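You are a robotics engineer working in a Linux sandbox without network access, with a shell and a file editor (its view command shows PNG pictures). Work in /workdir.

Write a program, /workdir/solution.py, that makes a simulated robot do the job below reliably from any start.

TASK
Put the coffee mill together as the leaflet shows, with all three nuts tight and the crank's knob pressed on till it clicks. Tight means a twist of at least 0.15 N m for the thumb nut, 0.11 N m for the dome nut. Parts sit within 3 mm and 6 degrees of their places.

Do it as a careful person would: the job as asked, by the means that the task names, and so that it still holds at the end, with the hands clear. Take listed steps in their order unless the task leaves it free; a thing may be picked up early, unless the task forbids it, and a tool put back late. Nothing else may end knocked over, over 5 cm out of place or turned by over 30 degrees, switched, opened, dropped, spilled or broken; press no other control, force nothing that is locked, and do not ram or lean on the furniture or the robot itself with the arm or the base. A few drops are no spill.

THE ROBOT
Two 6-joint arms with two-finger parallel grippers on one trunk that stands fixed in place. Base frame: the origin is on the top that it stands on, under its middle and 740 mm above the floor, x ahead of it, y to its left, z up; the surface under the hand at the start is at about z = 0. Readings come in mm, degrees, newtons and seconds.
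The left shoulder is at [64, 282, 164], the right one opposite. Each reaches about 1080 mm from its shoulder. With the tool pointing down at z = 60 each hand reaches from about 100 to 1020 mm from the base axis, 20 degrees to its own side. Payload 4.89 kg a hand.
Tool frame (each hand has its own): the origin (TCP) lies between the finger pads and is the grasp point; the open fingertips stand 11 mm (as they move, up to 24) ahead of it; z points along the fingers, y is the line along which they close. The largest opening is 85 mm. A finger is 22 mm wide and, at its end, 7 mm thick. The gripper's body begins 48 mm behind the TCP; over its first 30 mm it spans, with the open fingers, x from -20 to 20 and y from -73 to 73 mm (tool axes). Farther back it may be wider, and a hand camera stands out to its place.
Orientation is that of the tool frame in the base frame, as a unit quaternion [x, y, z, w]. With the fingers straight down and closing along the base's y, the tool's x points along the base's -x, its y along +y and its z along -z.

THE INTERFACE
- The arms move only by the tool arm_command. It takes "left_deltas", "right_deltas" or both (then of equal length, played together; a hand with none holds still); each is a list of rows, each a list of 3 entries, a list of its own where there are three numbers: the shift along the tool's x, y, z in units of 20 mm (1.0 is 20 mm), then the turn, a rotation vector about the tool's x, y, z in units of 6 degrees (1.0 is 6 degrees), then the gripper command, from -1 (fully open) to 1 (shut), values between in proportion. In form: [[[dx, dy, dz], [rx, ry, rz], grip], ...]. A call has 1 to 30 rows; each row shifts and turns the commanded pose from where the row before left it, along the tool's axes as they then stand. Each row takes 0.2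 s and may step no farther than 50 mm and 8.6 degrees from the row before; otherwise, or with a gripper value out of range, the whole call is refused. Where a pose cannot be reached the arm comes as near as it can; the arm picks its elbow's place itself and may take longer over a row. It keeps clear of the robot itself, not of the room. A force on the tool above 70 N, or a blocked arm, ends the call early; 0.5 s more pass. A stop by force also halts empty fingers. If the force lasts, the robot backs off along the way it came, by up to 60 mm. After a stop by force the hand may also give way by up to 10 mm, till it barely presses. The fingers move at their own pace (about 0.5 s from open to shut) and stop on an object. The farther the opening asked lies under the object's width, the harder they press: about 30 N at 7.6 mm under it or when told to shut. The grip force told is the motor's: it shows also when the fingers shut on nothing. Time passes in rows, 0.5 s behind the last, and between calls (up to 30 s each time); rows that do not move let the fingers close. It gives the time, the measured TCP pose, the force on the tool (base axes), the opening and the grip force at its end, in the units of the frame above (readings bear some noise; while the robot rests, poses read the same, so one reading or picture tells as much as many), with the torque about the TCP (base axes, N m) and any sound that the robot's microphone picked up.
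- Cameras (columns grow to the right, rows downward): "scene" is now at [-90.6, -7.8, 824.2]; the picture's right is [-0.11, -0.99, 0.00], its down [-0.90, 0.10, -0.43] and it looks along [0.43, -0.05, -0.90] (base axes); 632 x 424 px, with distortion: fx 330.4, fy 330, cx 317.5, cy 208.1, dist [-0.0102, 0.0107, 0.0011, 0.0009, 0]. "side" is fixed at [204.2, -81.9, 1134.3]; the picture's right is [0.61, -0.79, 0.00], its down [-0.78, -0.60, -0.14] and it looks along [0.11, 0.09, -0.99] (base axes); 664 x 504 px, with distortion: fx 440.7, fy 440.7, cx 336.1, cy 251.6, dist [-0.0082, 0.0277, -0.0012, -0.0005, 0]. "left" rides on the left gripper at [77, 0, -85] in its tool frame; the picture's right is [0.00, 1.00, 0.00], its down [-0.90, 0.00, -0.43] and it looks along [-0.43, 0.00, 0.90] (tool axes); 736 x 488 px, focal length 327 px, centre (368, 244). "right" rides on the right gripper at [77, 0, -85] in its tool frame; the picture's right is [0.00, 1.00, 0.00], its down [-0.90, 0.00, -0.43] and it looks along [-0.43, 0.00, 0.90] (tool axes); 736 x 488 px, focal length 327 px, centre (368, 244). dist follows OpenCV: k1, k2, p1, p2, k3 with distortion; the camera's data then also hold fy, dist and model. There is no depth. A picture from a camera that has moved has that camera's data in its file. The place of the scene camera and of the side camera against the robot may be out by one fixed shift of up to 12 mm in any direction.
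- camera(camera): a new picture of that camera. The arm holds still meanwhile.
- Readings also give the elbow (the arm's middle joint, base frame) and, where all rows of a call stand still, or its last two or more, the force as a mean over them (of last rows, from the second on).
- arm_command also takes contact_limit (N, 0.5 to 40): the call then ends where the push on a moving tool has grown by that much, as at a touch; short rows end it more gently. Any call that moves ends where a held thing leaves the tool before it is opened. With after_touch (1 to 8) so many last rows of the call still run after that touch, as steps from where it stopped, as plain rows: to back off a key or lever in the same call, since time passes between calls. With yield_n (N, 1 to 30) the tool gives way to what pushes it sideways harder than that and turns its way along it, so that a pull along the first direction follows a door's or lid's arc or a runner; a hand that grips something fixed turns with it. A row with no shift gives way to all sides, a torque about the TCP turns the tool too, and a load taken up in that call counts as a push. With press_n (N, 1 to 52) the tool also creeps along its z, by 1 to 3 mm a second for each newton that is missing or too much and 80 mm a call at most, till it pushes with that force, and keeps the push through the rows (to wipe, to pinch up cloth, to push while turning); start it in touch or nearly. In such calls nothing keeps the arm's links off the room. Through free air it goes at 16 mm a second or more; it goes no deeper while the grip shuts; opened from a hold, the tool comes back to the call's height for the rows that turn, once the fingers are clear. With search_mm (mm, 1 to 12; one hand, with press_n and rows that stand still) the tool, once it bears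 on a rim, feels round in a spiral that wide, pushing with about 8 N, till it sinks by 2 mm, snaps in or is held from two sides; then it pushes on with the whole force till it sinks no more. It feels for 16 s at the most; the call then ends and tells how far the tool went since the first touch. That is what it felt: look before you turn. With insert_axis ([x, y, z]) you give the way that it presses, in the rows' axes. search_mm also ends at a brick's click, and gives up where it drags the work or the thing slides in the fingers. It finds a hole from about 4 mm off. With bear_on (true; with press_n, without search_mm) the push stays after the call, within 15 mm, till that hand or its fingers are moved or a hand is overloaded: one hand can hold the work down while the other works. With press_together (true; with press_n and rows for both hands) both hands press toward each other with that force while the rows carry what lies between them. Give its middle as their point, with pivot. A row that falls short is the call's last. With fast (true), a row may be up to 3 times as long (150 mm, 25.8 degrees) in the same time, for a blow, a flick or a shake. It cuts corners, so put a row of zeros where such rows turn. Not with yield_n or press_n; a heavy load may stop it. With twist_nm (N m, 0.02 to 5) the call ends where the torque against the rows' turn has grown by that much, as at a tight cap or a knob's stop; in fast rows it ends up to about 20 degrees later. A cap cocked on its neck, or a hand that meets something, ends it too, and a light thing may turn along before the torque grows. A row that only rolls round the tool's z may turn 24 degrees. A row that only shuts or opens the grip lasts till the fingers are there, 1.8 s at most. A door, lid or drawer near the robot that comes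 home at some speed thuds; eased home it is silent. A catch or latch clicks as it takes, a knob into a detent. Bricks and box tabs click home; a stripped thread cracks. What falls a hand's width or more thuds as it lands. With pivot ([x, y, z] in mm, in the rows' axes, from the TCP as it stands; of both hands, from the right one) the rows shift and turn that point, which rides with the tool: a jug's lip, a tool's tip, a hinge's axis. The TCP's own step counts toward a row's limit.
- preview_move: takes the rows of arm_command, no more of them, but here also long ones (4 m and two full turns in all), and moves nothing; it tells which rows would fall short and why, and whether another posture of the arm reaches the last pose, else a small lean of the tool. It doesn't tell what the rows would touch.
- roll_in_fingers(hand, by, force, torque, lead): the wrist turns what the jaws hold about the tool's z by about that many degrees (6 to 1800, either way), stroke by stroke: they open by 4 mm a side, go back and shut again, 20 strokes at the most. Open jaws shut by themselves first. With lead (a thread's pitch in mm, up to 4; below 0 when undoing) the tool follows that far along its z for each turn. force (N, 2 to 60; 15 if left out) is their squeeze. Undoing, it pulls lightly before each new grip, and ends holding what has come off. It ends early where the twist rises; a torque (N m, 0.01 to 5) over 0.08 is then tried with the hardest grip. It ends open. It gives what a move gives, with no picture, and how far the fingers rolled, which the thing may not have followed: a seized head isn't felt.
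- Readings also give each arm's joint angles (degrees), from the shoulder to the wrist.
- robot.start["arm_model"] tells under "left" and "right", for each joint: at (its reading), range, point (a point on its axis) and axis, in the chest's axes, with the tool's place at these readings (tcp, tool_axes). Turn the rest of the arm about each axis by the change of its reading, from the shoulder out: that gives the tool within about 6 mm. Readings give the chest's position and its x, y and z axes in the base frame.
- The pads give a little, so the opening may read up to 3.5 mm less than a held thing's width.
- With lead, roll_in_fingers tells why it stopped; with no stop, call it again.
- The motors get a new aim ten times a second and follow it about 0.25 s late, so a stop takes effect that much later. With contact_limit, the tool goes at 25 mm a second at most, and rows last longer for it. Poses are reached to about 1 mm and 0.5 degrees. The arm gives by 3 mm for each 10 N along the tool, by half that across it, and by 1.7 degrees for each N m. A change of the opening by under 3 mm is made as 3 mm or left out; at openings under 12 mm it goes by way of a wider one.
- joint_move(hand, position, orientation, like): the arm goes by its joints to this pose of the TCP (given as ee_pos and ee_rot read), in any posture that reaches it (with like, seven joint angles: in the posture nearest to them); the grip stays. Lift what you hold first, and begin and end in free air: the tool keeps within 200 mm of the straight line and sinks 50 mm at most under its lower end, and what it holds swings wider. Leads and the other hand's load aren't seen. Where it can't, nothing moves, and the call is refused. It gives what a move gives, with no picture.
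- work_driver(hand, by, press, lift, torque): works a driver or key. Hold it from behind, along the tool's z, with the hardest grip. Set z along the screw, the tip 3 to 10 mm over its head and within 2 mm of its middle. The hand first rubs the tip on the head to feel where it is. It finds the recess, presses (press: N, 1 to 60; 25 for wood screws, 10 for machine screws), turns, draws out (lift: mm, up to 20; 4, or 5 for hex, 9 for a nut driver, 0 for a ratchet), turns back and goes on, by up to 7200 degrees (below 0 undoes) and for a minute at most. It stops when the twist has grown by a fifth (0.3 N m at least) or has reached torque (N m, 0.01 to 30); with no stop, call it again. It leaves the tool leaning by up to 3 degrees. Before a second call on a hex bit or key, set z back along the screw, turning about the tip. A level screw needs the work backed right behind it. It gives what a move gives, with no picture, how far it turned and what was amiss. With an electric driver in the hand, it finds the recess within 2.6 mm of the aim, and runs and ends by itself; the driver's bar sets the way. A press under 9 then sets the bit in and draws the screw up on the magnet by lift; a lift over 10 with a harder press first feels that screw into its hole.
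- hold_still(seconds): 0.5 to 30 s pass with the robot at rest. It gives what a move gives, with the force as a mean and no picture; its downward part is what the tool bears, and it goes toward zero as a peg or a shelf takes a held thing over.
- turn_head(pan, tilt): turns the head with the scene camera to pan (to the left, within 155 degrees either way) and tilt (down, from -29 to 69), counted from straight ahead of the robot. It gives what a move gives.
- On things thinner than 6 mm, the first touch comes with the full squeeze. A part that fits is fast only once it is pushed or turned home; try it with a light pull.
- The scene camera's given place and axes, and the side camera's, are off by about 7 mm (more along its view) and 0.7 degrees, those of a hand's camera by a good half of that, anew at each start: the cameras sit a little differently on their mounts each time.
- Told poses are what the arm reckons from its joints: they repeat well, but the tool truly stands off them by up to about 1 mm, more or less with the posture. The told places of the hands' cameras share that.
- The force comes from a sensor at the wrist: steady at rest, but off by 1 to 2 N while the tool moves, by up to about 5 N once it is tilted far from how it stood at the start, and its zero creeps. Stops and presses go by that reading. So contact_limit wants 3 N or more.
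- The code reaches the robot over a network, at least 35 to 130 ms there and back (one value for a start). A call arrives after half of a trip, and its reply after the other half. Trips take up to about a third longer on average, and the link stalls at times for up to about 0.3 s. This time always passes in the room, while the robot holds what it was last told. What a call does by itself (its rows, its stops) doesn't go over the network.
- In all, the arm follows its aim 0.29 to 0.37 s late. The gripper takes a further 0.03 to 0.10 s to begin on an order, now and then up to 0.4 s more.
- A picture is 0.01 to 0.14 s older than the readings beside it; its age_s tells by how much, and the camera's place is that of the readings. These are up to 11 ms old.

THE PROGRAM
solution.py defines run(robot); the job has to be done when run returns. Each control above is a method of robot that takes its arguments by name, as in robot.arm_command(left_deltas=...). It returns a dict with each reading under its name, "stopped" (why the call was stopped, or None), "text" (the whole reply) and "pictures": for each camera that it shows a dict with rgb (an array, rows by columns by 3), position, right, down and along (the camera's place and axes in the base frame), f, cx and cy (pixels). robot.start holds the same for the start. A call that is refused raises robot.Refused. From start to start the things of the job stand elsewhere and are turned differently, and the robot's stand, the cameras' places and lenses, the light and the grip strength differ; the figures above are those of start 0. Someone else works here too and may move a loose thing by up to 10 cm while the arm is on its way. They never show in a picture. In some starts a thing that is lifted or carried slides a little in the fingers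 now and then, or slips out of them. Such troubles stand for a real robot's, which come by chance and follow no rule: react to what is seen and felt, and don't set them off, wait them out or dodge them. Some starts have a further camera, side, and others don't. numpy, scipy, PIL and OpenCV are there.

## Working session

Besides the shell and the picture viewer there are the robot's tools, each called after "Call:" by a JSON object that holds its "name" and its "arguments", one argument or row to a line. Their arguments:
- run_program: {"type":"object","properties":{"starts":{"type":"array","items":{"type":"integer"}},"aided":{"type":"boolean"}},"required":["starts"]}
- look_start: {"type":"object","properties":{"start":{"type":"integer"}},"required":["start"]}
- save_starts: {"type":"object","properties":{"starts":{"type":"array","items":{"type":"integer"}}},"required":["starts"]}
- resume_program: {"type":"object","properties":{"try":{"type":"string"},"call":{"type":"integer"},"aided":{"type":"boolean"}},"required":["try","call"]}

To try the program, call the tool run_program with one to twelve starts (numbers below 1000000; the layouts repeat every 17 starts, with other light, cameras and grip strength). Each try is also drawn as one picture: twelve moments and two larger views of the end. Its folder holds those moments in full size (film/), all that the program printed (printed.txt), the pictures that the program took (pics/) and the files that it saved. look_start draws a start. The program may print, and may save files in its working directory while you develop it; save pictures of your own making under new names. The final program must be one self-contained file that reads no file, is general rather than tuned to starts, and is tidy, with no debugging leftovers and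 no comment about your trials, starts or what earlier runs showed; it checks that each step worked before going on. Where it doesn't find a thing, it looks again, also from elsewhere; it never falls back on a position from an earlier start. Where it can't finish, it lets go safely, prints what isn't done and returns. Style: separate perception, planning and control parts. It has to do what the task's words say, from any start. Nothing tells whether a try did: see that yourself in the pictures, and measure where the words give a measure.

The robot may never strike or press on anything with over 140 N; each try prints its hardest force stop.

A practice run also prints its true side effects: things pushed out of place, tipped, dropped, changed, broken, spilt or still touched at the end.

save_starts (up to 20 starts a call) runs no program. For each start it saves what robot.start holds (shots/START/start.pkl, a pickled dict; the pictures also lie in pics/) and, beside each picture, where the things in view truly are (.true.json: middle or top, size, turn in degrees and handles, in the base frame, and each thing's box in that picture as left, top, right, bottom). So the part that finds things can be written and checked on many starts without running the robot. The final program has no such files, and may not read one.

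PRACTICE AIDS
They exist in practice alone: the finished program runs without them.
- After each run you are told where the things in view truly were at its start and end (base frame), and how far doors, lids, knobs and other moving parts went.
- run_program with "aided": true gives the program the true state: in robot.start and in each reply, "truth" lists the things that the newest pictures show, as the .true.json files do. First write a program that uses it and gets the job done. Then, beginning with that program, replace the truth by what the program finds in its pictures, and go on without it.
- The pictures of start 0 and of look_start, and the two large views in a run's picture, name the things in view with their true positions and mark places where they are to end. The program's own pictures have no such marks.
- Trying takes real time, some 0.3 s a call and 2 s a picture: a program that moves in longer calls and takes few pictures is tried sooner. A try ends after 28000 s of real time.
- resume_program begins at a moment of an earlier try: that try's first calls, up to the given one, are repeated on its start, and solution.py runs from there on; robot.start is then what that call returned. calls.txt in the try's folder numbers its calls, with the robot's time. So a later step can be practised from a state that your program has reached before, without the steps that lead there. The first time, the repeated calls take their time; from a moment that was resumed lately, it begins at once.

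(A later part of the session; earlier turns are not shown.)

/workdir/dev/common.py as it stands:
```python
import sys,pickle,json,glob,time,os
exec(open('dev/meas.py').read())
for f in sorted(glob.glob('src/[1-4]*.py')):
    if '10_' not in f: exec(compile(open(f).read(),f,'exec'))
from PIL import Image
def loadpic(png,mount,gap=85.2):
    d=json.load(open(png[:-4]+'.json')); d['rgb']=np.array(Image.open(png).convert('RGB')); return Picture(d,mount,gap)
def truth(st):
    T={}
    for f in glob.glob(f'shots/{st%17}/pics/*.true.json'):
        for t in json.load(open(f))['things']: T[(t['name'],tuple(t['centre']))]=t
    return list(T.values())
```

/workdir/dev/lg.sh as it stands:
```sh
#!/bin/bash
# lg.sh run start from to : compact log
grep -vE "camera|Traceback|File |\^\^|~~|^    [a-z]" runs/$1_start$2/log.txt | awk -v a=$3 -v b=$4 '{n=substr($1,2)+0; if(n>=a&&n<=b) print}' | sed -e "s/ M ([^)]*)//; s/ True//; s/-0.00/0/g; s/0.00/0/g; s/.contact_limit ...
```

```bash
cd /workdir && dev/lg.sh 015 29 61 68 200; echo ...; dev/lg.sh 015 29 210 234 260
```

```text
[61 168s]     spot case change (1.56 0.28 -0.80 0 0 0.14) at (418.4 -52.3 -1.0) sup 0.69/0.78
[61 168s]     LINTEL yaw -79 0.122
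[61 168s] TAKE case left cost 1.5 lean 0 touch 14.0 yaw -79>-165 from (418 -52 -1) to (340 20 0) cpu 68
[62 175s] l 18  pos (378.3 -60.9 172.2) F (-0.4 -0.2 0.1) gap 65.4
[63 175s]     spot case change (-1.29 -0.23 0.57 0 0 -0.17) at (417.1 -52.5 -0.4) sup 0.83/0.97
[64 179s] l 17 {cl: 8.0} pos (377.1 -61.0 93.4) F (-0.4 -0.4 0.7) gap 65.4
[65 181s] l 1  pos (376.6 -61.0 93.3) F (-1.2 -0.1 0.3) gap 47.5
[66 181s]     gauge_gripped case None change (-0.72 0.93 0 0 0 0.18) at (417.9 -52.7 -0.1) sup 0.78/0.60
[67 183s] l 17  pos (367.9 -29.7 117.6) F (-0.2 -0.3 -0.2) gap 0.0 | ROW 5 : the held thing left the tool; the commanded pose is now the measured one
[67 183s] TROUBLE the case slipped out of the fingers
[67 183s] RECOVER
[68 184s] l 1  pos (367.8 -29.8 157.2) F (-0.3 0.0 -0.2) gap 0.0
...
[210 458s]     spot case change (-0.33 -0.19 -0.08 0 0 0.03) at (340.4 19.7 1.4) sup 0.74/0.93
[210 458s]     LEAVE bridge sup 0.74/0.93 0.77/0.93
[210 458s] CHECKPOINT bridge
[210 458s] TAKE thumb nut left cost 1.7 lean 0.0 touch 11.0 yaw 0>30 from (195 171 0) to (388 47 140) cpu 97
[211 463s] l 14  pos (195.2 171.5 67.1) F (-0.1 0.0 0.5) gap 41.4
[212 463s]     spot thumb nut change (1.67 -0.75 0 0 0 0) at (197.0 170.6 0.0) sup 0.75/1.00
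[213 466s] l 10 {cl: 8.0} pos (197.5 169.6 27.5) F (-0.4 -0.5 0.3) gap 41.4
[214 467s] l 1  pos (197.5 169.6 27.5) F (-0.4 -0.5 0.6) gap 23.6
[215 467s]     gauge_gripped thumb nut None change (-0.15 0.07 0 0 0 0) at (197.1 169.9 -0.1) sup 0.73/0.73
[216 471s] l 13  pos (389.0 46.0 196.6) F (-0.5 -0.1 -0.1) gap 23.6
[217 471s]     gauge_carried thumb nut False change (-0.10 -0.01 0 0 0.01 0) at (388.6 46.3 169.1) sup 0.66/0.73 0.68/0.74
[217 471s]     spot case change (0.41 0.42 0.08 0 0 -0.03) at (340.8 20.1 1.5) sup 0.72/0.61
[218 473s] l 6  pos (388.9 46.4 196.9) F (-0.2 -0.1 -0.2) gap 23.6
[219 473s]     gauge_carried thumb nut False change (-0.08 0.09 -0.04 0 0.01 0) at (388.7 46.8 169.2) sup 0.64/0.73 0.66/0.73
[219 473s]     spot case change (-0.08 0.14 -1.38 0 0 0.10) at (340.7 20.2 0.1) sup 0.70/0.84
[220 475s] l 3 {cl: 4.0} pos (388.7 46.7 182.6) F (-0.4 -0.1 0.2) gap 23.6
[221 475s]     gauge_carried thumb nut False change (-0.03 -0.06 -0.01 0 0 0) at (388.5 47.3 155.1) sup 0.66/0.73 0.68/0.73
[221 475s]     spot case change (0.02 -0.03 0.45 0 0 -0.03) at (340.8 20.2 0.6) sup 0.68/0.80
[222 477s] l 5 {cl: 4.0} pos (389.0 46.9 172.9) F (-0.2 -0.2 1.5) gap 22.0 | ROW 5 : touch
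[222 477s]     STANDOFF thumb nut 5.9
[223 484s] l 30 {'press_n': 4, 'insert_axis': '(0 0 1.00)'} pos (389.5 47.7 172.0) F (1.6 3.9 2.9) gap 22.0
[224 487s] l 10 {'press_n': 4, 'insert_axis': '(0 0 1.00)'} pos (389.7 46.9 172.0) F (2.9 0.5 3.1) gap 22.0
[225 488s] l 2  pos (388.8 47.0 172.4) F (2.1 -0.7 -5.3) gap 22.0
[226 489s] hold r 0 {'seconds': 0.7} pos (419.8 -459.5 380.6) F (0.9 0.3 1.0) gap 85.1
[227 490s] l 2  pos (389.3 47.3 172.0) F (-1.9 -0.2 -6.7) gap 22.0
[228 495s] l 16  pos (389.3 47.2 173.5) F (-0.7 -0.1 0.3) gap 33.1
[229 501s] l 16 {'twist_nm': 0.06} pos (389.7 47.4 173.0) F (-0.6 0.5 0.4) gap 22.0 | ROW 15 : the torque grew by the amount asked; the commanded pose is now the measured one
[230 503s] l 9  pos (389.8 47.2 171.0) F (-0.3 -0.2 0.2) gap 33.1
[231 567s] roll l 0 {'by': 1800, 'force': 15, 'torque': 0.22, 'lead': 1.0} pos (390.0 47.5 167.9) F (-0.3 -0.4 0.1) gap 36.1 | fingers rolled: 1130.0 / strokes: 7
[232 616s] roll l 0 {'by': 1800, 'force': 15, 'torque': 0.22, 'lead': 1.0} pos (390.0 47.5 166.0) F (-0.6 -0.1 0.0) gap 36.5 | fingers rolled: 506.0 / strokes: 5 / stopped: the twist at the wrist rose to the torque asked for
[233 617s] l 1  pos (390.0 47.5 166.0) F (-0.7 -0.1 0.0) gap 41.0
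[234 618s] l 3  pos (389.9 47.6 225.8) F (-0.3 -0.1 -0.1) gap 41.0
[234 618s] CHECKPOINT first
[234 618s] TAKE thumb nut left cost 1.2 lean 0.0 touch 11.0 yaw -105>165 from (542 337 -0) to (293 -7 140) cpu 100
```

```bash
cd /workdir && dev/lg.sh 015 29 300 410 200
```

```text
[300 878s]     spot case change (0.02 -0.09 0.08 0 0 0.06) at (341.7 19.3 -0.5) sup 0.73/0.99
[300 878s]     LEAVE crank sup 0.75/0.99 0.75/0.99 0.72/0.99
[300 878s] CHECKPOINT crank
[300 878s] TAKE dome nut right cost 1.4 lean 0.0 touch 8.0 yaw 75>60 from (307 -107 -0) to (342 19 170) cpu 114
[301 884s] r 12  pos (306.3 -106.8 66.2) F (0.3 -0.2 0.6) gap 44.1
[302 884s]     spot dome nut change (-0.12 -1.33 0.01 0 0 0) at (306.7 -107.9 -0.0) sup 0.59/1.00
[303 886s] r 9 {cl: 8.0} pos (306.3 -108.3 25.2) F (0.2 -0.5 0.9) gap 44.1
[304 887s] r 1  pos (306.2 -108.3 25.2) F (0.2 0.0 1.1) gap 25.1
[305 887s]     gauge_gripped dome nut None change (0.42 0.01 0 0 0 0) at (306.5 -108.3 0.1) sup 0.46/0.68
[306 891s] r 12  pos (341.7 19.0 255.1) F (0.7 -0.1 0.2) gap 24.7
[307 891s]     gauge_carried dome nut False change (0.03 -0.02 0.01 0 0 0) at (341.8 19.3 229.8) sup 0.51/0.66 0.53/0.66
[307 891s]     spot case change (-0.12 -0.12 0.45 0 0 -0.19) at (341.6 19.2 -0.0) sup 0.69/0.97
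[308 896s] r 19  pos (419.9 -459.6 380.5) F (1.1 0.4 -0.1) gap 24.7
[309 902s] l 24  pos (400.3 101.3 212.8) F (-2.1 0.4 -1.4) gap 42.2
[310 905s] l 10 {cl: 8.0} pos (401.6 101.4 167.7) F (-2.3 -0.4 -1.4) gap 42.2
[311 906s] l 1  pos (401.6 101.5 167.7) F (-2.3 0.1 -0.9) gap 20.1
[312 907s] l 1  pos (401.6 101.5 167.7) F (-2.6 -0.2 -1.2) gap 23.6
[313 912s] r 19  pos (341.5 19.5 221.8) F (0.7 -0.3 0.2) gap 24.7
[314 912s]     gauge_carried dome nut False change (0.09 0.07 0.04 0 0 0) at (341.4 19.7 196.9) sup 0.60/0.67 0.61/0.66
[314 912s]     spot case change (-0.05 0.19 0.33 0 0 0.22) at (341.5 19.4 0.3) sup 0.70/0.97
[315 915s] r 8  pos (341.6 19.6 221.6) F (0.7 -0.5 0.2) gap 24.7
[316 915s]     gauge_carried dome nut False change (0.03 0.01 0.03 0 0 0) at (341.4 19.7 196.6) sup 0.58/0.67 0.61/0.66
[316 915s]     spot case change (0 0.19 -0.45 0 0 -0.02) at (341.5 19.6 -0.1) sup 0.70/0.99
[317 918s] r 3 {cl: 4.0} pos (341.5 19.6 209.8) F (0.8 -0.2 0.7) gap 24.7
[318 918s]     gauge_carried dome nut False change (-0.01 -0.06 0.01 0 0 0) at (341.7 19.9 184.8) sup 0.59/0.66 0.60/0.66
[318 918s]     spot case change (0.11 -0.02 -0.14 0 0 -0.14) at (341.6 19.6 -0.3) sup 0.68/0.99
[319 920s] r 5 {cl: 4.0} pos (341.5 19.2 200.7) F (1.3 0.2 1.0) gap 24.7 | ROW 5 : touch
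[319 920s]     STANDOFF dome nut 5.7
[320 927s] r 30 {'press_n': 4, 'insert_axis': '(0 0 1.00)'} pos (341.5 19.1 199.9) F (0.1 0.4 3.4) gap 24.7
[321 930s] r 10 {'press_n': 4, 'insert_axis': '(0 0 1.00)'} pos (341.5 19.2 199.7) F (0.7 0.3 3.1) gap 24.7
[322 931s] r 2  pos (341.4 19.2 201.8) F (0.6 0.2 -2.3) gap 24.7
[323 934s] r 9 {cl: 5.0} pos (341.2 18.7 219.4) F (0.7 -0.1 -4.8) gap 24.7
[324 934s]     gauge_carried dome nut False change (-0.10 0.03 -0.11 0 0 0) at (341.2 18.8 194.7) sup 0.70/0.67 0.76/0.69
[324 934s]     spot case change (0.56 -0.70 -0.10 0 0 -2.31) at (342.2 18.9 -0.4) sup 0.37/0.97
[325 938s] r 16  pos (341.3 18.4 219.8) F (0.5 0.4 -4.2) gap 24.7
[326 938s]     gauge_carried dome nut False change (0 -0.02 0 0 0 0) at (341.1 18.6 195.1) sup 0.64/0.66 0.66/0.66
[326 938s]     spot case change (-0.72 0.82 0.92 0 0 2.48) at (341.5 19.7 0.5) sup 0.45/0.99
[327 941s] r 3 {cl: 4.0} pos (341.9 19.5 220.7) F (0.1 0.1 0.2) gap 24.7 | ROW 3 : touch
[327 941s]     STANDOFF dome nut 25.0
[328 946s] r 3 {'press_n': 6, 'insert_axis': '(0 0 1.00)', 'search_mm': 2} pos (341.8 19.8 200.6) F (0.4 0.0 1.2) gap 24.7 | the right tool went since the first touch: [-0.1, 0.1, -20.1] / ROW 3 : it 
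[329 953s] r 30 {'press_n': 4, 'insert_axis': '(0 0 1.00)'} pos (341.6 19.8 199.9) F (0.0 0.1 3.5) gap 24.7
[330 955s] r 10 {'press_n': 4, 'insert_axis': '(0 0 1.00)'} pos (341.2 19.6 199.7) F (-0.5 -0.8 4.0) gap 24.7
[331 956s] r 2  pos (341.8 19.6 202.3) F (-0.9 -0.3 -2.4) gap 24.7
[332 958s] r 3 {cl: 5.0} pos (341.1 19.5 207.5) F (0.8 -0.4 -4.1) gap 24.7
[333 958s]     gauge_carried dome nut False change (-0.05 0.02 -0.08 0 0 0) at (341.0 19.3 182.8) sup 0.74/0.66 0.81/0.69
[333 958s]     spot case change (-0.22 -0.38 0.31 0 0 0.67) at (341.3 19.3 0.9) sup 0.60/0.86
[334 963s] r 16  pos (341.3 19.6 207.4) F (0.8 -0.1 -2.7) gap 24.7
[335 963s]     gauge_carried dome nut False change (0.02 -0.01 0.01 0 0 0) at (340.9 19.6 182.8) sup 0.62/0.66 0.62/0.66
[335 963s]     spot case change (0.07 0.10 0.21 0 0 -0.09) at (341.3 19.4 1.1) sup 0.56/0.99
[336 966s] r 5 {cl: 4.0} pos (341.5 19.2 210.1) F (0.5 -0.3 -3.9) gap 24.7
[337 966s]     gauge_carried dome nut False change (0.04 -0.03 0.01 0 0 0) at (341.2 19.4 185.6) sup 0.63/0.66 0.63/0.66
[337 966s]     spot case change (0.14 0.17 0.22 0 0 -0.23) at (341.5 19.6 1.3) sup 0.57/0.99
[338 968s] r 5 {cl: 4.0} pos (342.0 19.6 200.4) F (-0.1 -0.6 1.3) gap 24.7 | ROW 5 : touch
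[338 968s]     STANDOFF dome nut 4.0
[339 986s] r 3 {'press_n': 6, 'insert_axis': '(0 0 1.00)', 'search_mm': 2} pos (338.9 17.1 200.7) F (6.6 2.6 5.9) gap 24.7 | the right tool went since the first touch: [-3.1, -2.1, 0.1]
[340 993s] r 30 {'press_n': 4, 'insert_axis': '(-0.01 0 1.00)'} pos (338.2 17.0 199.8) F (5.8 3.9 4.5) gap 24.7
[341 995s] r 10 {'press_n': 4, 'insert_axis': '(-0.01 0 1.00)'} pos (337.9 16.9 199.6) F (3.8 2.8 4.6) gap 24.7
[342 997s] r 2  pos (337.8 16.6 200.2) F (4.3 2.8 -3.4) gap 24.7
[343 998s] hold r 0 {'seconds': 0.7} pos (337.5 17.0 200.7) F (4.7 2.1 -3.2) gap 24.7
[344 1001s] r 10 {cl: 5.0} pos (336.7 16.0 218.2) F (4.1 1.2 -6.1) gap 24.7
[345 1002s] r 2  pos (337.9 16.5 202.2) F (2.3 -2.3 -0.8) gap 24.7
[346 1006s] r 16  pos (337.8 17.1 204.9) F (0.5 0.5 0.4) gap 35.7
[347 1011s] r 16 {'twist_nm': 0.06} pos (337.9 15.7 204.4) F (1.0 -2.6 0.2) gap 24.7
[348 1015s] r 16  pos (337.9 16.8 204.6) F (0.2 -0.2 0.3) gap 35.7
[349 1021s] r 16 {'twist_nm': 0.06} pos (338.1 16.3 203.8) F (1.8 -3.0 0.0) gap 24.7
[350 1026s] r 16  pos (337.9 17.0 203.7) F (0.9 0.1 0.8) gap 35.7
[351 1032s] r 16 {'twist_nm': 0.06} pos (338.3 16.5 202.9) F (1.6 -3.4 0.6) gap 24.7
[352 1036s] r 16  pos (338.0 17.2 202.3) F (0.1 0.0 0.6) gap 35.7
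[353 1042s] r 16 {'twist_nm': 0.06} pos (337.9 16.5 201.6) F (2.2 -1.6 0.6) gap 24.7
[354 1046s] r 16  pos (338.0 16.8 201.5) F (0.1 -0.5 0.9) gap 35.7
[355 1052s] r 16 {'twist_nm': 0.06} pos (337.9 16.4 201.1) F (0.6 0.0 0.6) gap 24.7
[356 1056s] r 16  pos (337.5 16.4 200.6) F (0.7 -0.2 0.7) gap 35.7
[357 1062s] r 16 {'twist_nm': 0.06} pos (338.1 16.6 200.2) F (0.6 -0.6 1.2) gap 24.7 | ROW 16 : the torque grew by the amount asked; the commanded pose is now the measured one
[358 1065s] r 11  pos (338.1 16.3 197.2) F (0.4 -0.3 0.4) gap 35.7
[359 1078s] roll r 0 {'by': 1800, 'force': 15, 'torque': 0.17, 'lead': 1.0} pos (338.3 16.1 197.4) F (0.0 -0.1 0.6) gap 38.8 | fingers rolled: 1.0 / strokes: 2 / stopped: the twist at the wrist rose t
[360 1079s] r 1  pos (338.4 16.1 197.3) F (0.1 -0.1 0.5) gap 43.7
[361 1080s] r 3  pos (338.0 16.3 257.6) F (0.6 -0.1 0.1) gap 44.1
[362 1081s] l 1  pos (401.6 101.5 167.6) F (-2.5 -0.3 -1.2) gap 41.4
[363 1087s] r 22  pos (419.1 -460.1 379.8) F (0.6 -0.2 0.2) gap 43.7
[364 1091s] l 17  pos (341.9 19.4 252.4) F (-0.6 -0.2 0.5) gap 41.4
[365 1091s]     spot case change (-3.04 -3.43 -0.53 0 0 -3.24) at (338.4 16.2 0.7) sup 0.65/1.00
[365 1091s] CHECKPOINT dome
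[366 1099s] l 30  pos (362.8 50.8 241.6) F (-1.0 -0.4 0.6) gap 32.7
[367 1100s] l 2  pos (362.8 50.8 241.6) F (-0.8 -0.5 0.6) gap 32.7
[368 1100s]     spot case change (-0.14 0.35 -0.79 0 0 -0.22) at (338.3 16.5 -0.0) sup 0.77/1.00
[369 1104s] l 12 {cl: 8.0} pos (362.8 49.3 185.0) F (-0.5 -0.1 0.7) gap 32.7
[370 1106s] l 1  pos (362.7 49.4 185.1) F (-0.7 0.2 1.1) gap 14.1
[371 1108s] l 10  pos (320.6 52.8 185.2) F (-1.5 -0.9 0.6) gap 14.1
[372 1110s] l 1  pos (320.6 52.8 185.1) F (-0.6 0.1 0.4) gap 33.1
[373 1111s] l 3  pos (320.4 52.9 254.8) F (-0.9 -0.3 0.3) gap 33.1
[374 1111s]     spot case change (-0.09 -0.27 -0.34 0 0 0.03) at (338.2 16.3 -0.4) sup 0.74/1.00
[374 1111s] CHECKPOINT shows2
[374 1111s] TAKE knob right cost 5.6 lean -56 touch 10.5 yaw 3>-75 from (383 -208 11) to (355 -125 0) cpu 129
[375 1118s] l 21  pos (417.5 460.4 382.0) F (-0.8 -0.4 0.1) gap 33.1
[376 1122s] r 16  pos (355.3 -209.8 77.0) F (1.1 0.3 0.4) gap 49.8
[377 1122s]     spot knob change (0.46 0.76 0.04 0 0 1.90) at (383.6 -207.4 11.3) sup 0.66/1.00
[378 1125s] r 10 {cl: 8.0} pos (357.1 -209.7 35.5) F (1.6 0.5 0.7) gap 49.8
[379 1127s] r 1  pos (357.1 -209.7 35.5) F (1.5 0.6 0.9) gap 31.5
[380 1127s]     gauge_gripped knob None change (0.83 -0.05 -0.36 0 0 0) at (383.2 -207.4 11.7) sup 0.58/0.96
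[381 1133s] r 23  pos (359.9 -143.5 54.2) F (2.9 3.0 2.3) gap 31.2
[382 1133s]     gauge_carried knob False change (-0.01 0.09 -0.02 0 -0.01 0) at (355.0 -124.9 25.0) sup 0.53/0.96 0.53/0.96
[383 1135s] r 7 {cl: 4.0} pos (360.0 -143.5 31.1) F (2.4 3.8 3.6) gap 31.2 | ROW 7 : touch
[384 1136s] r 1  pos (360.0 -143.5 31.0) F (2.3 3.1 2.4) gap 49.8
[384 1136s] TAKE knob right cost 1.0 lean 0.0 touch 15.0 yaw -45>-48 from (355 -125 0) to (300 92 168) cpu 131
[385 1140s] r 16  pos (355.8 -125.1 86.8) F (0.7 -0.2 0.6) gap 49.8
[386 1140s]     spot knob change (-0.07 -0.64 0.02 0 0 0) at (355.2 -125.8 0.0) sup 0.65/1.00
[387 1144s] r 11 {cl: 8.0} pos (354.8 -126.0 41.8) F (0.7 -0.8 0.9) gap 49.8
[388 1146s] r 1  pos (354.8 -126.0 41.8) F (1.0 -0.6 1.2) gap 31.2
[389 1146s]     gauge_gripped knob None change (0.70 -0.08 0 0 0 0) at (354.5 -125.9 0.5) sup 0.47/0.89
[390 1150s] r 16  pos (301.2 92.7 242.3) F (0.6 -0.7 0.6) gap 31.2
[391 1150s]     gauge_carried knob False change (0.18 0.12 0 0 0.04 0) at (300.8 93.0 201.2) sup 0.56/0.88 0.57/0.88
[391 1150s]     spot case change (1.19 0.19 0.08 0 0 0.85) at (339.4 16.4 -0.3) sup 0.68/0.68
[392 1152s] r 3 {cl: 4.0} pos (300.4 90.7 232.8) F (0.8 -0.4 0.8) gap 31.2
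[393 1152s]     gauge_carried knob False change (0.11 -0.02 -0.06 0 0.04 0) at (299.8 91.2 191.6) sup 0.64/0.88 0.64/0.88
[393 1152s]     spot case change (-0.41 -0.09 0.04 0 0 -0.04) at (339.0 16.4 -0.3) sup 0.64/0.62
[394 1155s] r 7 {cl: 4.0} pos (300.7 91.4 210.9) F (0.4 0.1 1.6) gap 31.2 | ROW 7 : touch
[394 1155s]     STANDOFF knob 1.4
[395 1156s] r 1  pos (300.8 91.3 210.9) F (0.7 -0.3 0.5) gap 49.8
[396 1157s] r 3  pos (300.8 91.2 270.5) F (0.5 -0.9 0.2) gap 49.8
[397 1157s]     spot case change (-0.01 0.20 -0.22 0 0 -0.18) at (339.0 16.6 -0.5) sup 0.65/1.00
[397 1157s]     LEAVE knob sup 0.61/1.00 0.61/1.00 0.66/1.00
[398 1161s] r 7  pos (299.6 91.8 258.8) F (0.6 -0.3 0.6) gap 0.0
[399 1161s]     spot case change (-0.10 0.06 0.09 0 0 -0.03) at (338.9 16.6 -0.4) sup 0.69/1.00
[400 1164s] r 8 {cl: 4.0} pos (300.7 92.4 234.9) F (0.9 -0.6 1.9) gap 0.0 | ROW 8 : touch
[401 1166s] r 5 {'press_n': 14, 'insert_axis': '(0 0 1.00)'} pos (300.4 92.6 233.9) F (0.9 -0.5 13.6) gap 0.0
[402 1167s] r 5 {'press_n': 24, 'insert_axis': '(0 -0.01 1.00)'} pos (300.6 93.0 232.8) F (0.2 1.0 23.4) gap 0.0 | heard: snap
[403 1169s] r 3  pos (300.5 92.7 272.2) F (0.6 0.0 0.0) gap 0.0
[404 1170s] hold r 0 {'seconds': 0.7} pos (300.6 92.7 272.2) F (0.5 0.0 0.1) gap 0.0
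[405 1170s]     spot case change (-0.26 -0.08 0.04 0 0 -0.15) at (338.6 16.5 -0.4) sup 0.69/1.00
[405 1170s] CHECKPOINT knob
[405 1170s] CHECKPOINT direction2
[406 1176s] r 20  pos (421.9 -459.0 382.5) F (0.6 -0.5 0.3) gap 0.0
```

```bash
cd /workdir && COLS=2 python3 dev/ev.py 015:29:318 015:29:324 015:29:326:n 015:29:333:n; sed -n 319,333p runs/015_start29/calls.txt | cut -c1-200
```

```text
319 920.4 s arm_command
320 927.2 s arm_command
321 930.0 s arm_command
322 931.1 s arm_command
323 933.7 s arm_command
324 933.8 s camera
325 938.3 s arm_command
326 938.4 s camera
327 940.6 s arm_command
328 945.9 s arm_command
329 952.6 s arm_command
330 955.4 s arm_command
331 956.5 s arm_command
332 957.9 s arm_command
333 958.0 s camera
```

View /workdir/v/e.png

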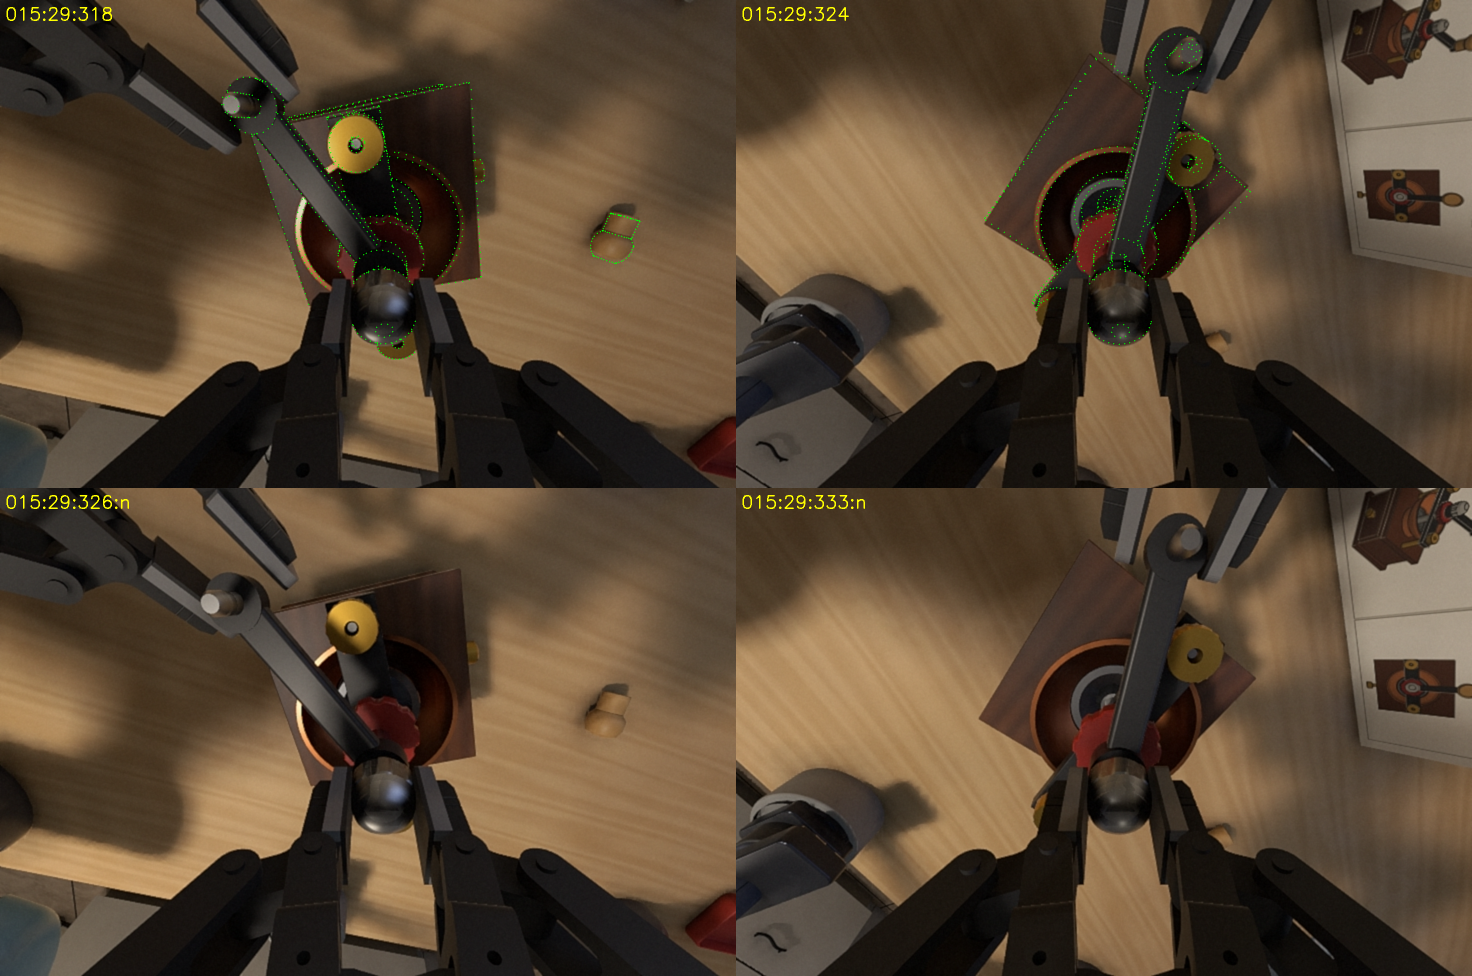

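```bash
cd /workdir && for d in runs/013_* runs/015_*; do echo "== $d takes: $(grep -c TAKE $d/log.txt)"; grep -n -B8 "left the tool" $d/log.txt | grep -E "TAKE|left the tool|gauge_gripped|TROUBLE" | cut -c1-150 | sed 's/ F (.*gap/ gap/; s/ the commanded.*//' ; done; grep -h "TROUBLE" runs/015_start3[08]/log.txt runs/015_start31/log.txt| cut -c1-140
```

```text
== runs/013_start1 takes: 18
209-[134 325s] TAKE thumb nut right cost 1.8 lean 0.0 touch 11.0 yaw 107>38 from (354 331 0) to (343 -16 139) cpu 21
216-[139 333s]     gauge_gripped thumb nut None change (0.26 0.02 -0.00 0.00 0.00 -0.00) at (355.8 331.3 0.6) sup 0.74/0.67
217:[140 335s] arm_ r 15  pos (384.0 221.6 125.3) gap 0.0 | stopped in row 6 (right hand): the held thing left th
== runs/013_start12 takes: 9
202-[124 242s] TROUBLE the thumb nut has slid in the fingers
203:[125 244s] arm_ l 30  pos (288.0 4.2 213.1) gap 0.0 | stopped in row 4 (left hand): the held thing left the t
== runs/013_start4 takes: 5
== runs/013_start9 takes: 7
== runs/015_start29 takes: 19
91-[61 168s] TAKE case left cost 1.5 lean 0 touch 14.0 yaw -79>-165 from (418 -52 -1) to (340 20 0) cpu 68
98-[66 181s]     gauge_gripped case None change (-0.72 0.93 0.00 0.00 0.00 0.18) at (417.9 -52.7 -0.1) sup 0.78/0.60
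99:[67 183s] arm_ l 17  pos (367.9 -29.7 117.6) gap 0.0 | stopped in row 5 (left hand): the held thing left th
== runs/015_start30 takes: 21
== runs/015_start31 takes: 7
== runs/015_start38 takes: 21
445-[293 767s]     gauge_gripped dome nut None change (-3.63 -0.04 0.01 0.00 0.00 -0.00) at (355.0 75.0 -0.6) sup 0.49/0.68
446:[294 769s] arm_ l 13  pos (326.0 -9.6 147.0) gap 0.0 | stopped in row 5 (left hand): the held thing left the 
467-[307 794s]     gauge_gripped dome nut None change (-1.42 -0.02 -0.00 0.00 -0.00 -0.00) at (347.5 71.9 -0.4) sup 0.46/0.70
472:[310 804s] arm_ l 30  pos (444.6 406.2 369.8) gap 0.0 | heard: thud / stopped in row 26 (left hand): the held 
530-[351 897s]     gauge_gripped dome nut None change (-2.61 -0.29 -0.02 -0.00 -0.00 0.00) at (334.0 147.8 -0.5) sup 0.36/0.97
535:[354 905s] arm_ l 30  pos (458.8 224.7 335.8) gap 0.0 | heard: thud / stopped in row 17 (left hand): the held
658-[433 1120s] TROUBLE the dome nut does not catch on its thread
660:[434 1123s] arm_ l 30  pos (432.6 128.4 291.6) gap 0.0 | heard: thud / stopped in row 14 (left hand): the he
[264 818s] TROUBLE the dome nut has slid in the fingers
[279 854s] TROUBLE the dome nut has slid in the fingers
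[296 894s] TROUBLE the dome nut has slid in the fingers
[311 933s] TROUBLE the dome nut has slid in the fingers
[326 972s] TROUBLE the dome nut has slid in the fingers
[343 1014s] TROUBLE the dome nut has slid in the fingers
[358 1050s] TROUBLE the dome nut has slid in the fingers
[248 649s] TROUBLE the case is no longer in its place
[294 769s] TROUBLE the dome nut slipped out of the fingers
[310 804s] TROUBLE the dome nut slipped out of the fingers
[338 871s] TROUBLE the dome nut is not as it seemed: the fingers closed to 19.9 mm on it
[354 905s] TROUBLE the dome nut slipped out of the fingers
[380 966s] TROUBLE the dome nut has slid in the fingers
[433 1120s] TROUBLE the dome nut does not catch on its thread
[434 1123s] TROUBLE in recovery the dome nut slipped out of the fingers
[49 157s] TROUBLE the burr shaft is not free: the fingers met something on their way down
[66 199s] TROUBLE the burr shaft is not free: the fingers met something on their way down
[83 240s] TROUBLE the burr shaft is not free: the fingers met something on their way down
[100 285s] TROUBLE the burr shaft is not free: the fingers met something on their way down
[118 326s] TROUBLE the burr shaft is not free: the fingers met something on their way down
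[136 369s] TROUBLE the burr shaft is not free: the fingers met something on their way down
[154 411s] TROUBLE the burr shaft is not free: the fingers met something on their way down
```

```bash
cd /workdir && for s in 29 30 38; do grep -E "twist_nm|roll" runs/015_start$s/log.txt | sed 's/ M (.*gap/ gap/; s/the commanded.*//; s/stopped in row/ROW/; s/{.*}//; s/: the torque grew.*//' | cut -c1-130; echo; done
```

```text
[229 501s] arm_ l 16  pos (389.7 47.4 173.0) F (-0.6 0.5 0.4) gap 22.0 | ROW 15 (left hand)
[231 567s] roll l 0  pos (390.0 47.5 167.9) F (-0.3 -0.4 0.1) gap 36.1 | fingers rolled: 1130.0 / strokes: 7
[232 616s] roll l 0  pos (390.0 47.5 166.0) F (-0.6 -0.1 0.0) gap 36.5 | fingers rolled: 506.0 / strokes: 5 / stopped: the twist a
[253 660s] arm_ l 16  pos (294.2 -8.0 172.0) F (-0.9 0.3 0.3) gap 22.0 | ROW 5 (left hand)
[255 728s] roll l 0  pos (294.2 -7.9 166.3) F (-0.7 -0.1 0.3) gap 35.7 | fingers rolled: 1130.0 / strokes: 7
[256 795s] roll l 0  pos (293.8 -8.1 163.3) F (-0.6 -0.2 0.0) gap 36.1 | fingers rolled: 721.0 / strokes: 7 / stopped: the twist a
[347 1011s] arm_ r 16  pos (337.9 15.7 204.4) F (1.0 -2.6 0.2) gap 24.7 | 
[349 1021s] arm_ r 16  pos (338.1 16.3 203.8) F (1.8 -3.0 0.0) gap 24.7 | 
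[351 1032s] arm_ r 16  pos (338.3 16.5 202.9) F (1.6 -3.4 0.6) gap 24.7 | 
[353 1042s] arm_ r 16  pos (337.9 16.5 201.6) F (2.2 -1.6 0.6) gap 24.7 | 
[355 1052s] arm_ r 16  pos (337.9 16.4 201.1) F (0.6 0.0 0.6) gap 24.7 | 
[357 1062s] arm_ r 16  pos (338.1 16.6 200.2) F (0.6 -0.6 1.2) gap 24.7 | ROW 16 (right hand)
[359 1078s] roll r 0  pos (338.3 16.1 197.4) F (0.0 -0.1 0.6) gap 38.8 | fingers rolled: 1.0 / strokes: 2 / stopped: the twist at 

[162 369s] arm_ r 16  pos (249.4 -28.5 173.4) F (-2.4 2.4 0.6) gap 21.9 | 
[164 375s] arm_ r 16  pos (249.6 -28.9 172.9) F (-0.6 -0.9 0.2) gap 22.5 | ROW 5 (right hand)
[166 441s] roll r 0  pos (248.4 -28.9 166.0) F (0.2 -0.6 1.0) gap 35.1 | fingers rolled: 1130.0 / strokes: 7
[167 485s] roll r 0  pos (248.2 -29.5 163.8) F (-0.5 -0.5 0.0) gap 34.5 | fingers rolled: 361.0 / strokes: 5 / stopped: the twist 
[188 528s] arm_ r 16  pos (355.2 -55.5 174.0) F (-0.3 -1.6 1.2) gap 22.5 | ROW 8 (right hand)
[190 594s] roll r 0  pos (355.6 -56.4 167.5) F (-0.8 0.1 0.8) gap 35.1 | fingers rolled: 1130.0 / strokes: 7
[191 651s] roll r 0  pos (356.0 -56.8 165.0) F (-0.5 -0.7 0.8) gap 34.5 | fingers rolled: 648.0 / strokes: 6 / stopped: the twist 

[154 360s] arm_ r 16  pos (217.8 -49.0 172.6) F (1.0 0.3 -3.2) gap 22.0 | 
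[156 371s] arm_ r 16  pos (217.9 -48.9 171.4) F (0.6 1.3 -3.0) gap 22.4 | 
[158 383s] arm_ r 16  pos (217.8 -48.8 171.1) F (0.6 0.3 -0.4) gap 22.0 | 
[160 394s] arm_ r 16  pos (218.1 -49.1 169.7) F (0.4 0.3 -2.6) gap 22.0 | 
[162 404s] arm_ r 16  pos (217.7 -48.8 169.3) F (-0.2 2.4 -0.4) gap 22.0 | 
[164 414s] arm_ r 16  pos (217.8 -48.6 168.3) F (-0.7 -0.7 -0.3) gap 22.0 | ROW 15 (right hand)
[166 429s] roll r 0  pos (217.8 -49.3 165.8) F (-0.5 -0.6 0.2) gap 34.4 | fingers rolled: 8.0 / strokes: 2 / stopped: the twist at
[198 498s] arm_ l 16  pos (252.9 -149.8 171.2) F (-0.6 3.5 0.2) gap 22.4 | 
[200 509s] arm_ l 16  pos (253.0 -150.8 170.3) F (-2.3 0.5 0.0) gap 22.4 | 
[202 520s] arm_ l 16  pos (253.0 -151.2 169.4) F (0.6 -0.3 -3.1) gap 22.0 | 
[204 530s] arm_ l 16  pos (253.2 -151.0 168.5) F (0.4 -3.3 -0.1) gap 22.0 | 
[206 541s] arm_ l 16  pos (253.5 -150.8 167.3) F (1.3 -0.1 -2.4) gap 22.4 | 
[208 548s] arm_ l 16  pos (253.9 -150.8 167.2) F (1.2 0.2 0.3) gap 22.0 | ROW 5 (left hand)
[210 574s] roll l 0  pos (253.1 -150.7 166.6) F (0.7 -0.2 -0.1) gap 34.4 | fingers rolled: 231.0 / strokes: 4 / stopped: the twist
```

```bash
cd /workdir && dev/lg.sh 015 38 287 356 170 | grep -v "spot [a-ce-z]\|spot dr"; R=24 python3 dev/evz.py dome 015:38:290 015:38:293 015:38:304 015:38:307 015:38:309 015:38:351
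```

```text
[287 760s] l 13  pos (355.7 73.9 61.0) F (0.9 -0.7 0.3) gap 44.1
[288 761s] hold r 0 {'seconds': 0.7} pos (419.6 -459.3 380.8) F (-0.2 -0.3 -0.1) gap 85.1
[289 763s] l 7  pos (355.7 74.9 65.0) F (1.2 -0.6 -0.1) gap 44.1
[290 763s]     spot dome nut change (2.31 0.23 0 0 0 0) at (357.6 75.5 0.0) sup 0.42/1.00
[291 766s] l 9 {cl: 8.0} pos (356.3 74.9 26.2) F (0.6 0.2 0.1) gap 44.1
[292 767s] l 1  pos (356.3 74.9 26.4) F (0.5 0.4 0.4) gap 24.9
[293 767s]     gauge_gripped dome nut None change (-3.63 -0.04 0.01 0 0 0) at (355.0 75.0 -0.6) sup 0.49/0.68
[294 769s] l 13  pos (326.0 -9.6 147.0) F (0.7 -0.5 -0.5) gap 0.0 | ROW 5 : the held thing left the tool; the commanded pose is now the measured one
[294 769s] TROUBLE the dome nut slipped out of the fingers
[294 769s] RECOVER
[295 773s] l 10  pos (273.6 -70.2 230.1) F (0.2 0.0 -0.1) gap 84.7
[297 776s] l 9  pos (383.8 -10.2 229.4) F (0.1 0.4 -0.7) gap 84.7
[299 779s] l 9  pos (274.4 49.8 230.1) F (0.1 -0.4 0.4) gap 84.7
[300 779s]     FIND dome nut (348 67 -0) yaw 0 up 1.0 (0.51) next 0.34 16
[301 785s] l 12  pos (249.5 -80.4 250.7) F (0.3 0.5 -0.5) gap 84.7
[302 785s] TAKE dome nut left cost 1.3 lean 0.0 touch 8.0 yaw -180>155 from (348 67 -0) to (249 -80 170) cpu 117
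[303 790s] l 12  pos (348.0 67.0 65.4) F (0.7 0.3 0.1) gap 44.1
[304 790s]     spot dome nut change (-0.17 5.68 -0.01 0 0 0) at (348.0 72.4 -0.0) sup 0.39/1.00
[305 793s] l 9 {cl: 8.0} pos (347.5 71.0 25.4) F (0.7 0.2 0.4) gap 44.1
[306 794s] l 1  pos (347.5 71.0 25.5) F (0.4 0.6 0.4) gap 25.6
[307 794s]     gauge_gripped dome nut None change (-1.42 -0.02 0 0 0 0) at (347.5 71.9 -0.4) sup 0.46/0.70
[308 797s] l 13  pos (250.4 -80.1 255.5) F (0.7 0.8 -0.7) gap 25.6
[309 797s]     gauge_carried dome nut False change (0.17 0.05 0.11 0 0 0) at (250.8 -79.5 229.9) sup 0.48/0.71 0.55/0.72
[310 804s] l 30  pos (444.6 406.2 369.8) F (0.4 0.2 0.1) gap 0.0 | heard: thud / ROW 26 : the held thing left the tool; the commanded pose is now the measured one
[310 804s] TROUBLE the dome nut slipped out of the fingers
[310 804s] RECOVER
[311 807s] l 10  pos (395.2 345.9 230.3) F (0.8 0.6 -0.6) gap 85.1
[313 810s] l 10  pos (505.3 406.3 229.9) F (0.8 0.4 -0.5) gap 85.1
[315 813s] l 10  pos (395.0 465.5 319.7) F (0.8 0.3 -0.6) gap 85.1
[316 813s]     FIND dome nut (428 400 0) yaw 0 up 1.0 (0.53) next 0.50 12
[317 821s] l 24  pos (249.8 -80.2 250.0) F (0.6 0.0 -0.5) gap 85.1
[318 821s] TAKE dome nut right cost 5.6 lean 24 touch 5.9 yaw 135>165 from (428 400 0) to (330 150 0) cpu 124
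[319 830s] l 30  pos (419.4 460.1 380.2) F (0.0 -0.2 -0.5) gap 85.1
[320 831s] l 1  pos (419.4 460.1 380.2) F (0.4 -0.1 -0.3) gap 85.1
[321 838s] r 30  pos (436.8 398.0 69.7) F (0.6 -0.4 -0.6) gap 43.5
[322 840s] hold r 0 {'seconds': 0.7} pos (436.9 397.9 69.8) F (0.8 -0.4 -0.7) gap 43.5
[323 842s] r 7  pos (430.5 397.7 68.1) F (0.4 -0.1 -0.5) gap 43.5
[324 842s]     spot dome nut change (-9.43 1.36 0 0 0 0) at (418.8 401.1 0.0) sup 0.53/1.00
[325 845s] r 11 {cl: 8.0} pos (421.2 398.3 27.7) F (0.7 -0.4 -0.6) gap 43.5
[326 846s] r 1  pos (421.2 398.4 27.8) F (0.6 -0.4 -0.6) gap 24.9
[327 846s]     gauge_gripped dome nut None change (1.30 0.16 -0.59 0 0 0) at (419.7 400.3 0.4) sup 0.34/0.74
[328 850s] r 12  pos (332.6 150.3 52.3) F (0.8 -0.2 -1.0) gap 24.9
[329 850s]     gauge_carried dome nut change (-1.67 -0.34 -1.34 -0.06 -10.74 0.01) at (329.3 151.6 26.8) sup 0.35/0.74 0.56/0.71
[330 852s] r 8 {cl: 4.0} pos (328.9 150.3 27.0) F (0.4 -0.4 1.0) gap 24.9 | ROW 8 : touch
[331 853s] r 1  pos (328.9 150.2 26.9) F (0.1 -0.5 0.1) gap 44.5
[331 853s] TAKE dome nut left cost 1.8 lean 0.0 touch 8.0 yaw -105>-160 from (330 150 0) to (249 -80 169) cpu 126
[332 860s] r 29  pos (421.4 -458.9 381.6) F (-0.4 -0.3 -0.7) gap 44.5
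[333 866s] l 20  pos (332.1 149.9 65.8) F (0.8 0.1 -0.2) gap 43.5
[334 866s]     spot dome nut change (3.38 -2.06 0 0 0 0) at (333.7 148.2 -0.0) sup 0.36/1.00
[335 868s] l 9 {cl: 8.0} pos (334.3 146.6 25.8) F (0.5 0.7 0.3) gap 43.5
[336 869s] l 1  pos (334.2 146.7 25.6) F (0.3 0.2 -0.3) gap 19.9
[337 870s] l 1  pos (334.2 146.7 25.6) F (0.3 0.3 -0.2) gap 44.1
[338 871s] l 2  pos (335.2 147.3 65.9) F (0.7 0.3 -0.7) gap 44.1
[338 871s] TROUBLE the dome nut is not as it seemed: the fingers closed to 19.9 mm on it
[338 871s] RECOVER
[339 875s] l 13  pos (284.2 87.7 229.8) F (-0.3 0.3 -0.3) gap 85.1
[341 879s] l 11  pos (394.5 147.3 230.3) F (-0.9 0.2 -0.5) gap 85.1
[343 882s] l 9  pos (284.9 207.7 229.6) F (0.1 0.0 0.0) gap 85.1
[344 882s]     FIND dome nut (343 148 -0) yaw 0 up 1.0 (0.43) next 0 7
[345 887s] l 13  pos (249.8 -80.7 250.3) F (0.2 0.6 -0.6) gap 85.1
[346 887s] TAKE dome nut left cost 1.4 lean 0.0 touch 8.0 yaw -150>155 from (343 148 -0) to (249 -80 169) cpu 130
[347 892s] l 14  pos (344.4 147.3 65.4) F (0.4 -0.2 0.2) gap 44.5
[348 892s]     spot dome nut change (-8.06 0.12 0.01 0 0 0) at (334.6 148.4 -0.0) sup 0.42/1.00
[349 894s] l 10 {cl: 8.0} pos (335.4 147.6 25.9) F (0.0 0.1 0.3) gap 44.5
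[350 897s] l 1  pos (335.4 147.6 26.0) F (0.0 0.2 0.9) gap 27.2
[351 897s]     gauge_gripped dome nut None change (-2.61 -0.29 -0.02 0 0 0) at (334.0 147.8 -0.5) sup 0.36/0.97
[352 900s] l 14  pos (252.2 -82.8 254.5) F (0.6 0.5 -0.6) gap 27.2
[353 900s]     gauge_carried dome nut False change (0 -0.20 0.01 0 0 0) at (251.0 -80.5 228.5) sup 0.38/0.89 0.37/0.98
[354 905s] l 30  pos (458.8 224.7 335.8) F (0.5 0.5 -0.2) gap 0.0 | heard: thud / ROW 17 : the held thing left the tool; the commanded pose is now the measured one
[354 905s] TROUBLE the dome nut slipped out of the fingers
[354 905s] RECOVER
[355 909s] l 10  pos (407.9 161.7 230.2) F (0.5 0.1 -0.2) gap 85.1
015:38:290 belief [357.6  75.5  10. ] truth [355.0, 74.0, 10.0] tilt 0
015:38:293 belief [355.1  75.    9.4] truth [355.0, 74.0, 10.0] tilt 0
015:38:304 belief [348.   72.4  10. ] truth [348.0, 66.0, 10.0] tilt 0
015:38:307 belief [347.5  71.9   9.6] truth [348.0, 71.0, 10.0] tilt 1
015:38:309 belief [250.8 -79.5 239.9] truth [251.0, -80.0, 240.0] tilt 1
015:38:351 belief [334.  147.8   9.5] truth [335.0, 150.0, 12.0] tilt 88
```

View /workdir/v/e.png

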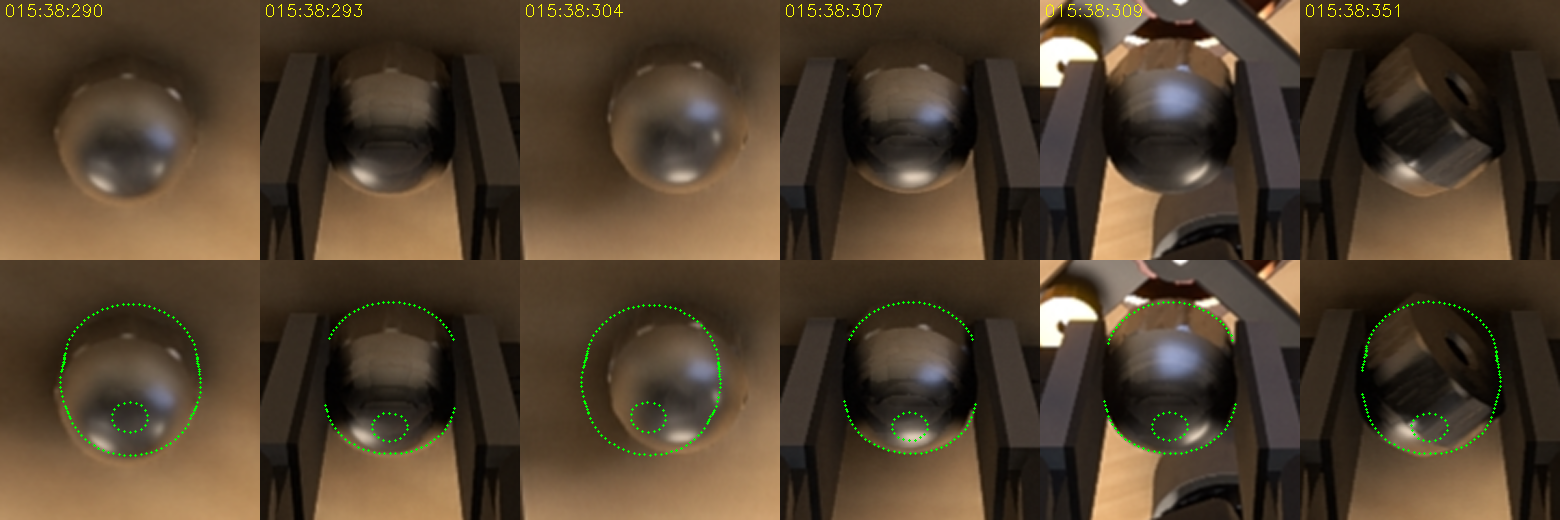

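```bash
cd /workdir && cat dev/sv.py dev/common.py; grep -n "spot dome\|gauge_.* dome" runs/015_start38/log.txt | awk '{print $1}' | tr '\n' ' '; R=20 python3 dev/evz.py dome 015:38:324 015:38:327 015:38:329 015:38:334 015:38:348 015:38:353 | cut -c1-100
```

```text
# survey data of a run: pictures with limbs, truth poses
__name__='m'
exec(open('dev/ev.py').read())
exec(open('dev/hooks.py').read().split('class Dev')[0]); _h=open('dev/hooks.py').read(); exec(_h[_h.index('def from_truth'):_h.index('def _wrap_plan')])
MAST=np.array([[0,0,0,0,0,20,48],[-45,0,80,45,0,80,36],[-5,0,108,-100,0,825,30.]])
def survey_data(run,st,n=10,calibrated=True):
    E=list(load_events(run,st).values()); start=pickle.load(open(f'shots/{st%17}/start.pkl','rb'))
    kin={h:Kinematics(start,h) for h in HANDS}; mounts={h:Mount() for h in HANDS}; P=[]
    for e in E[:n+6]:
        p=loadpic(e['file'],mounts[e['hand']],e['gap']); tools=dict(zip(HANDS,e['tools'])); tools[e['hand']]=p.tool; p.hand=e['hand']
        caps=[MAST]
        for h in HANDS:
            q=kin[h].solve(tools[h]); caps.append(kin[h].links(q)[:6 if h==e['hand'] else None])
        p.limbs=Limbs(np.vstack(caps)); P.append(p)
    for h in HANDS:
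        if calibrated: mounts[h].error=[e['mount'] for e in E[:n+6] if e['hand']==h][-1]
        else: calibrate_on_fingers([p for p in P[:n] if p.hand==h])
    T={}
    for e in E[:n+6]:
        for t in e['truth'] or []:
            key=[k for k in T if k[0]==t['name'] and (t['name']!='thumb nut' and t['name'] in NAMES or np.linalg.norm(np.subtract(k[1],t['centre']))<20)]
            T[key[0] if key else (t['name'],tuple(t['centre']))]=t
    return P[:n],P[n:],list(T.values())
import sys,pickle,json,glob,time,os
exec(open('dev/meas.py').read())
for f in sorted(glob.glob('src/[1-4]*.py')):
    if '10_' not in f: exec(compile(open(f).read(),f,'exec'))
from PIL import Image
def loadpic(png,mount,gap=85.2):
    d=json.load(open(png[:-4]+'.json')); d['rgb']=np.array(Image.open(png).convert('RGB')); return Picture(d,mount,gap)
def truth(st):
    T={}
    for f in glob.glob(f'shots/{st%17}/pics/*.true.json'):
        for t in json.load(open(f))['things']: T[(t['name'],tuple(t['centre']))]=t
    return list(T.values())
70:[48 74:[51 77:[53 441:[290 445:[293 463:[304 467:[307 470:[309 492:[324 496:[327 499:[329 506:[334 526:[348 530:[351 533:[353 551:[364 555:[367 558:[369 569:[378 573:[380 584:[386 590:[390 594:[393 597:[395 606:[402 610:[404 614:[406 623:[412 627:[414 631:[416 641:[423 645:[425 649:[427 015:38:324 belief [418.8 401.1  10. ] truth [423.0, 399.0, 12.0] tilt 87
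015:38:327 belief [419.7 400.3  10.4] truth [422.0, 397.0, 13.0] tilt 89
015:38:329 belief [331.1 151.1  36.7] truth [334.0, 150.0, 37.0] tilt 89
015:38:334 belief [333.7 148.2  10. ] truth [332.0, 151.0, 12.0] tilt 107
015:38:348 belief [334.6 148.4  10. ] truth [335.0, 149.0, 12.0] tilt 87
015:38:353 belief [250.9 -80.5 238.5] truth [253.0, -81.0, 241.0] tilt 88
```

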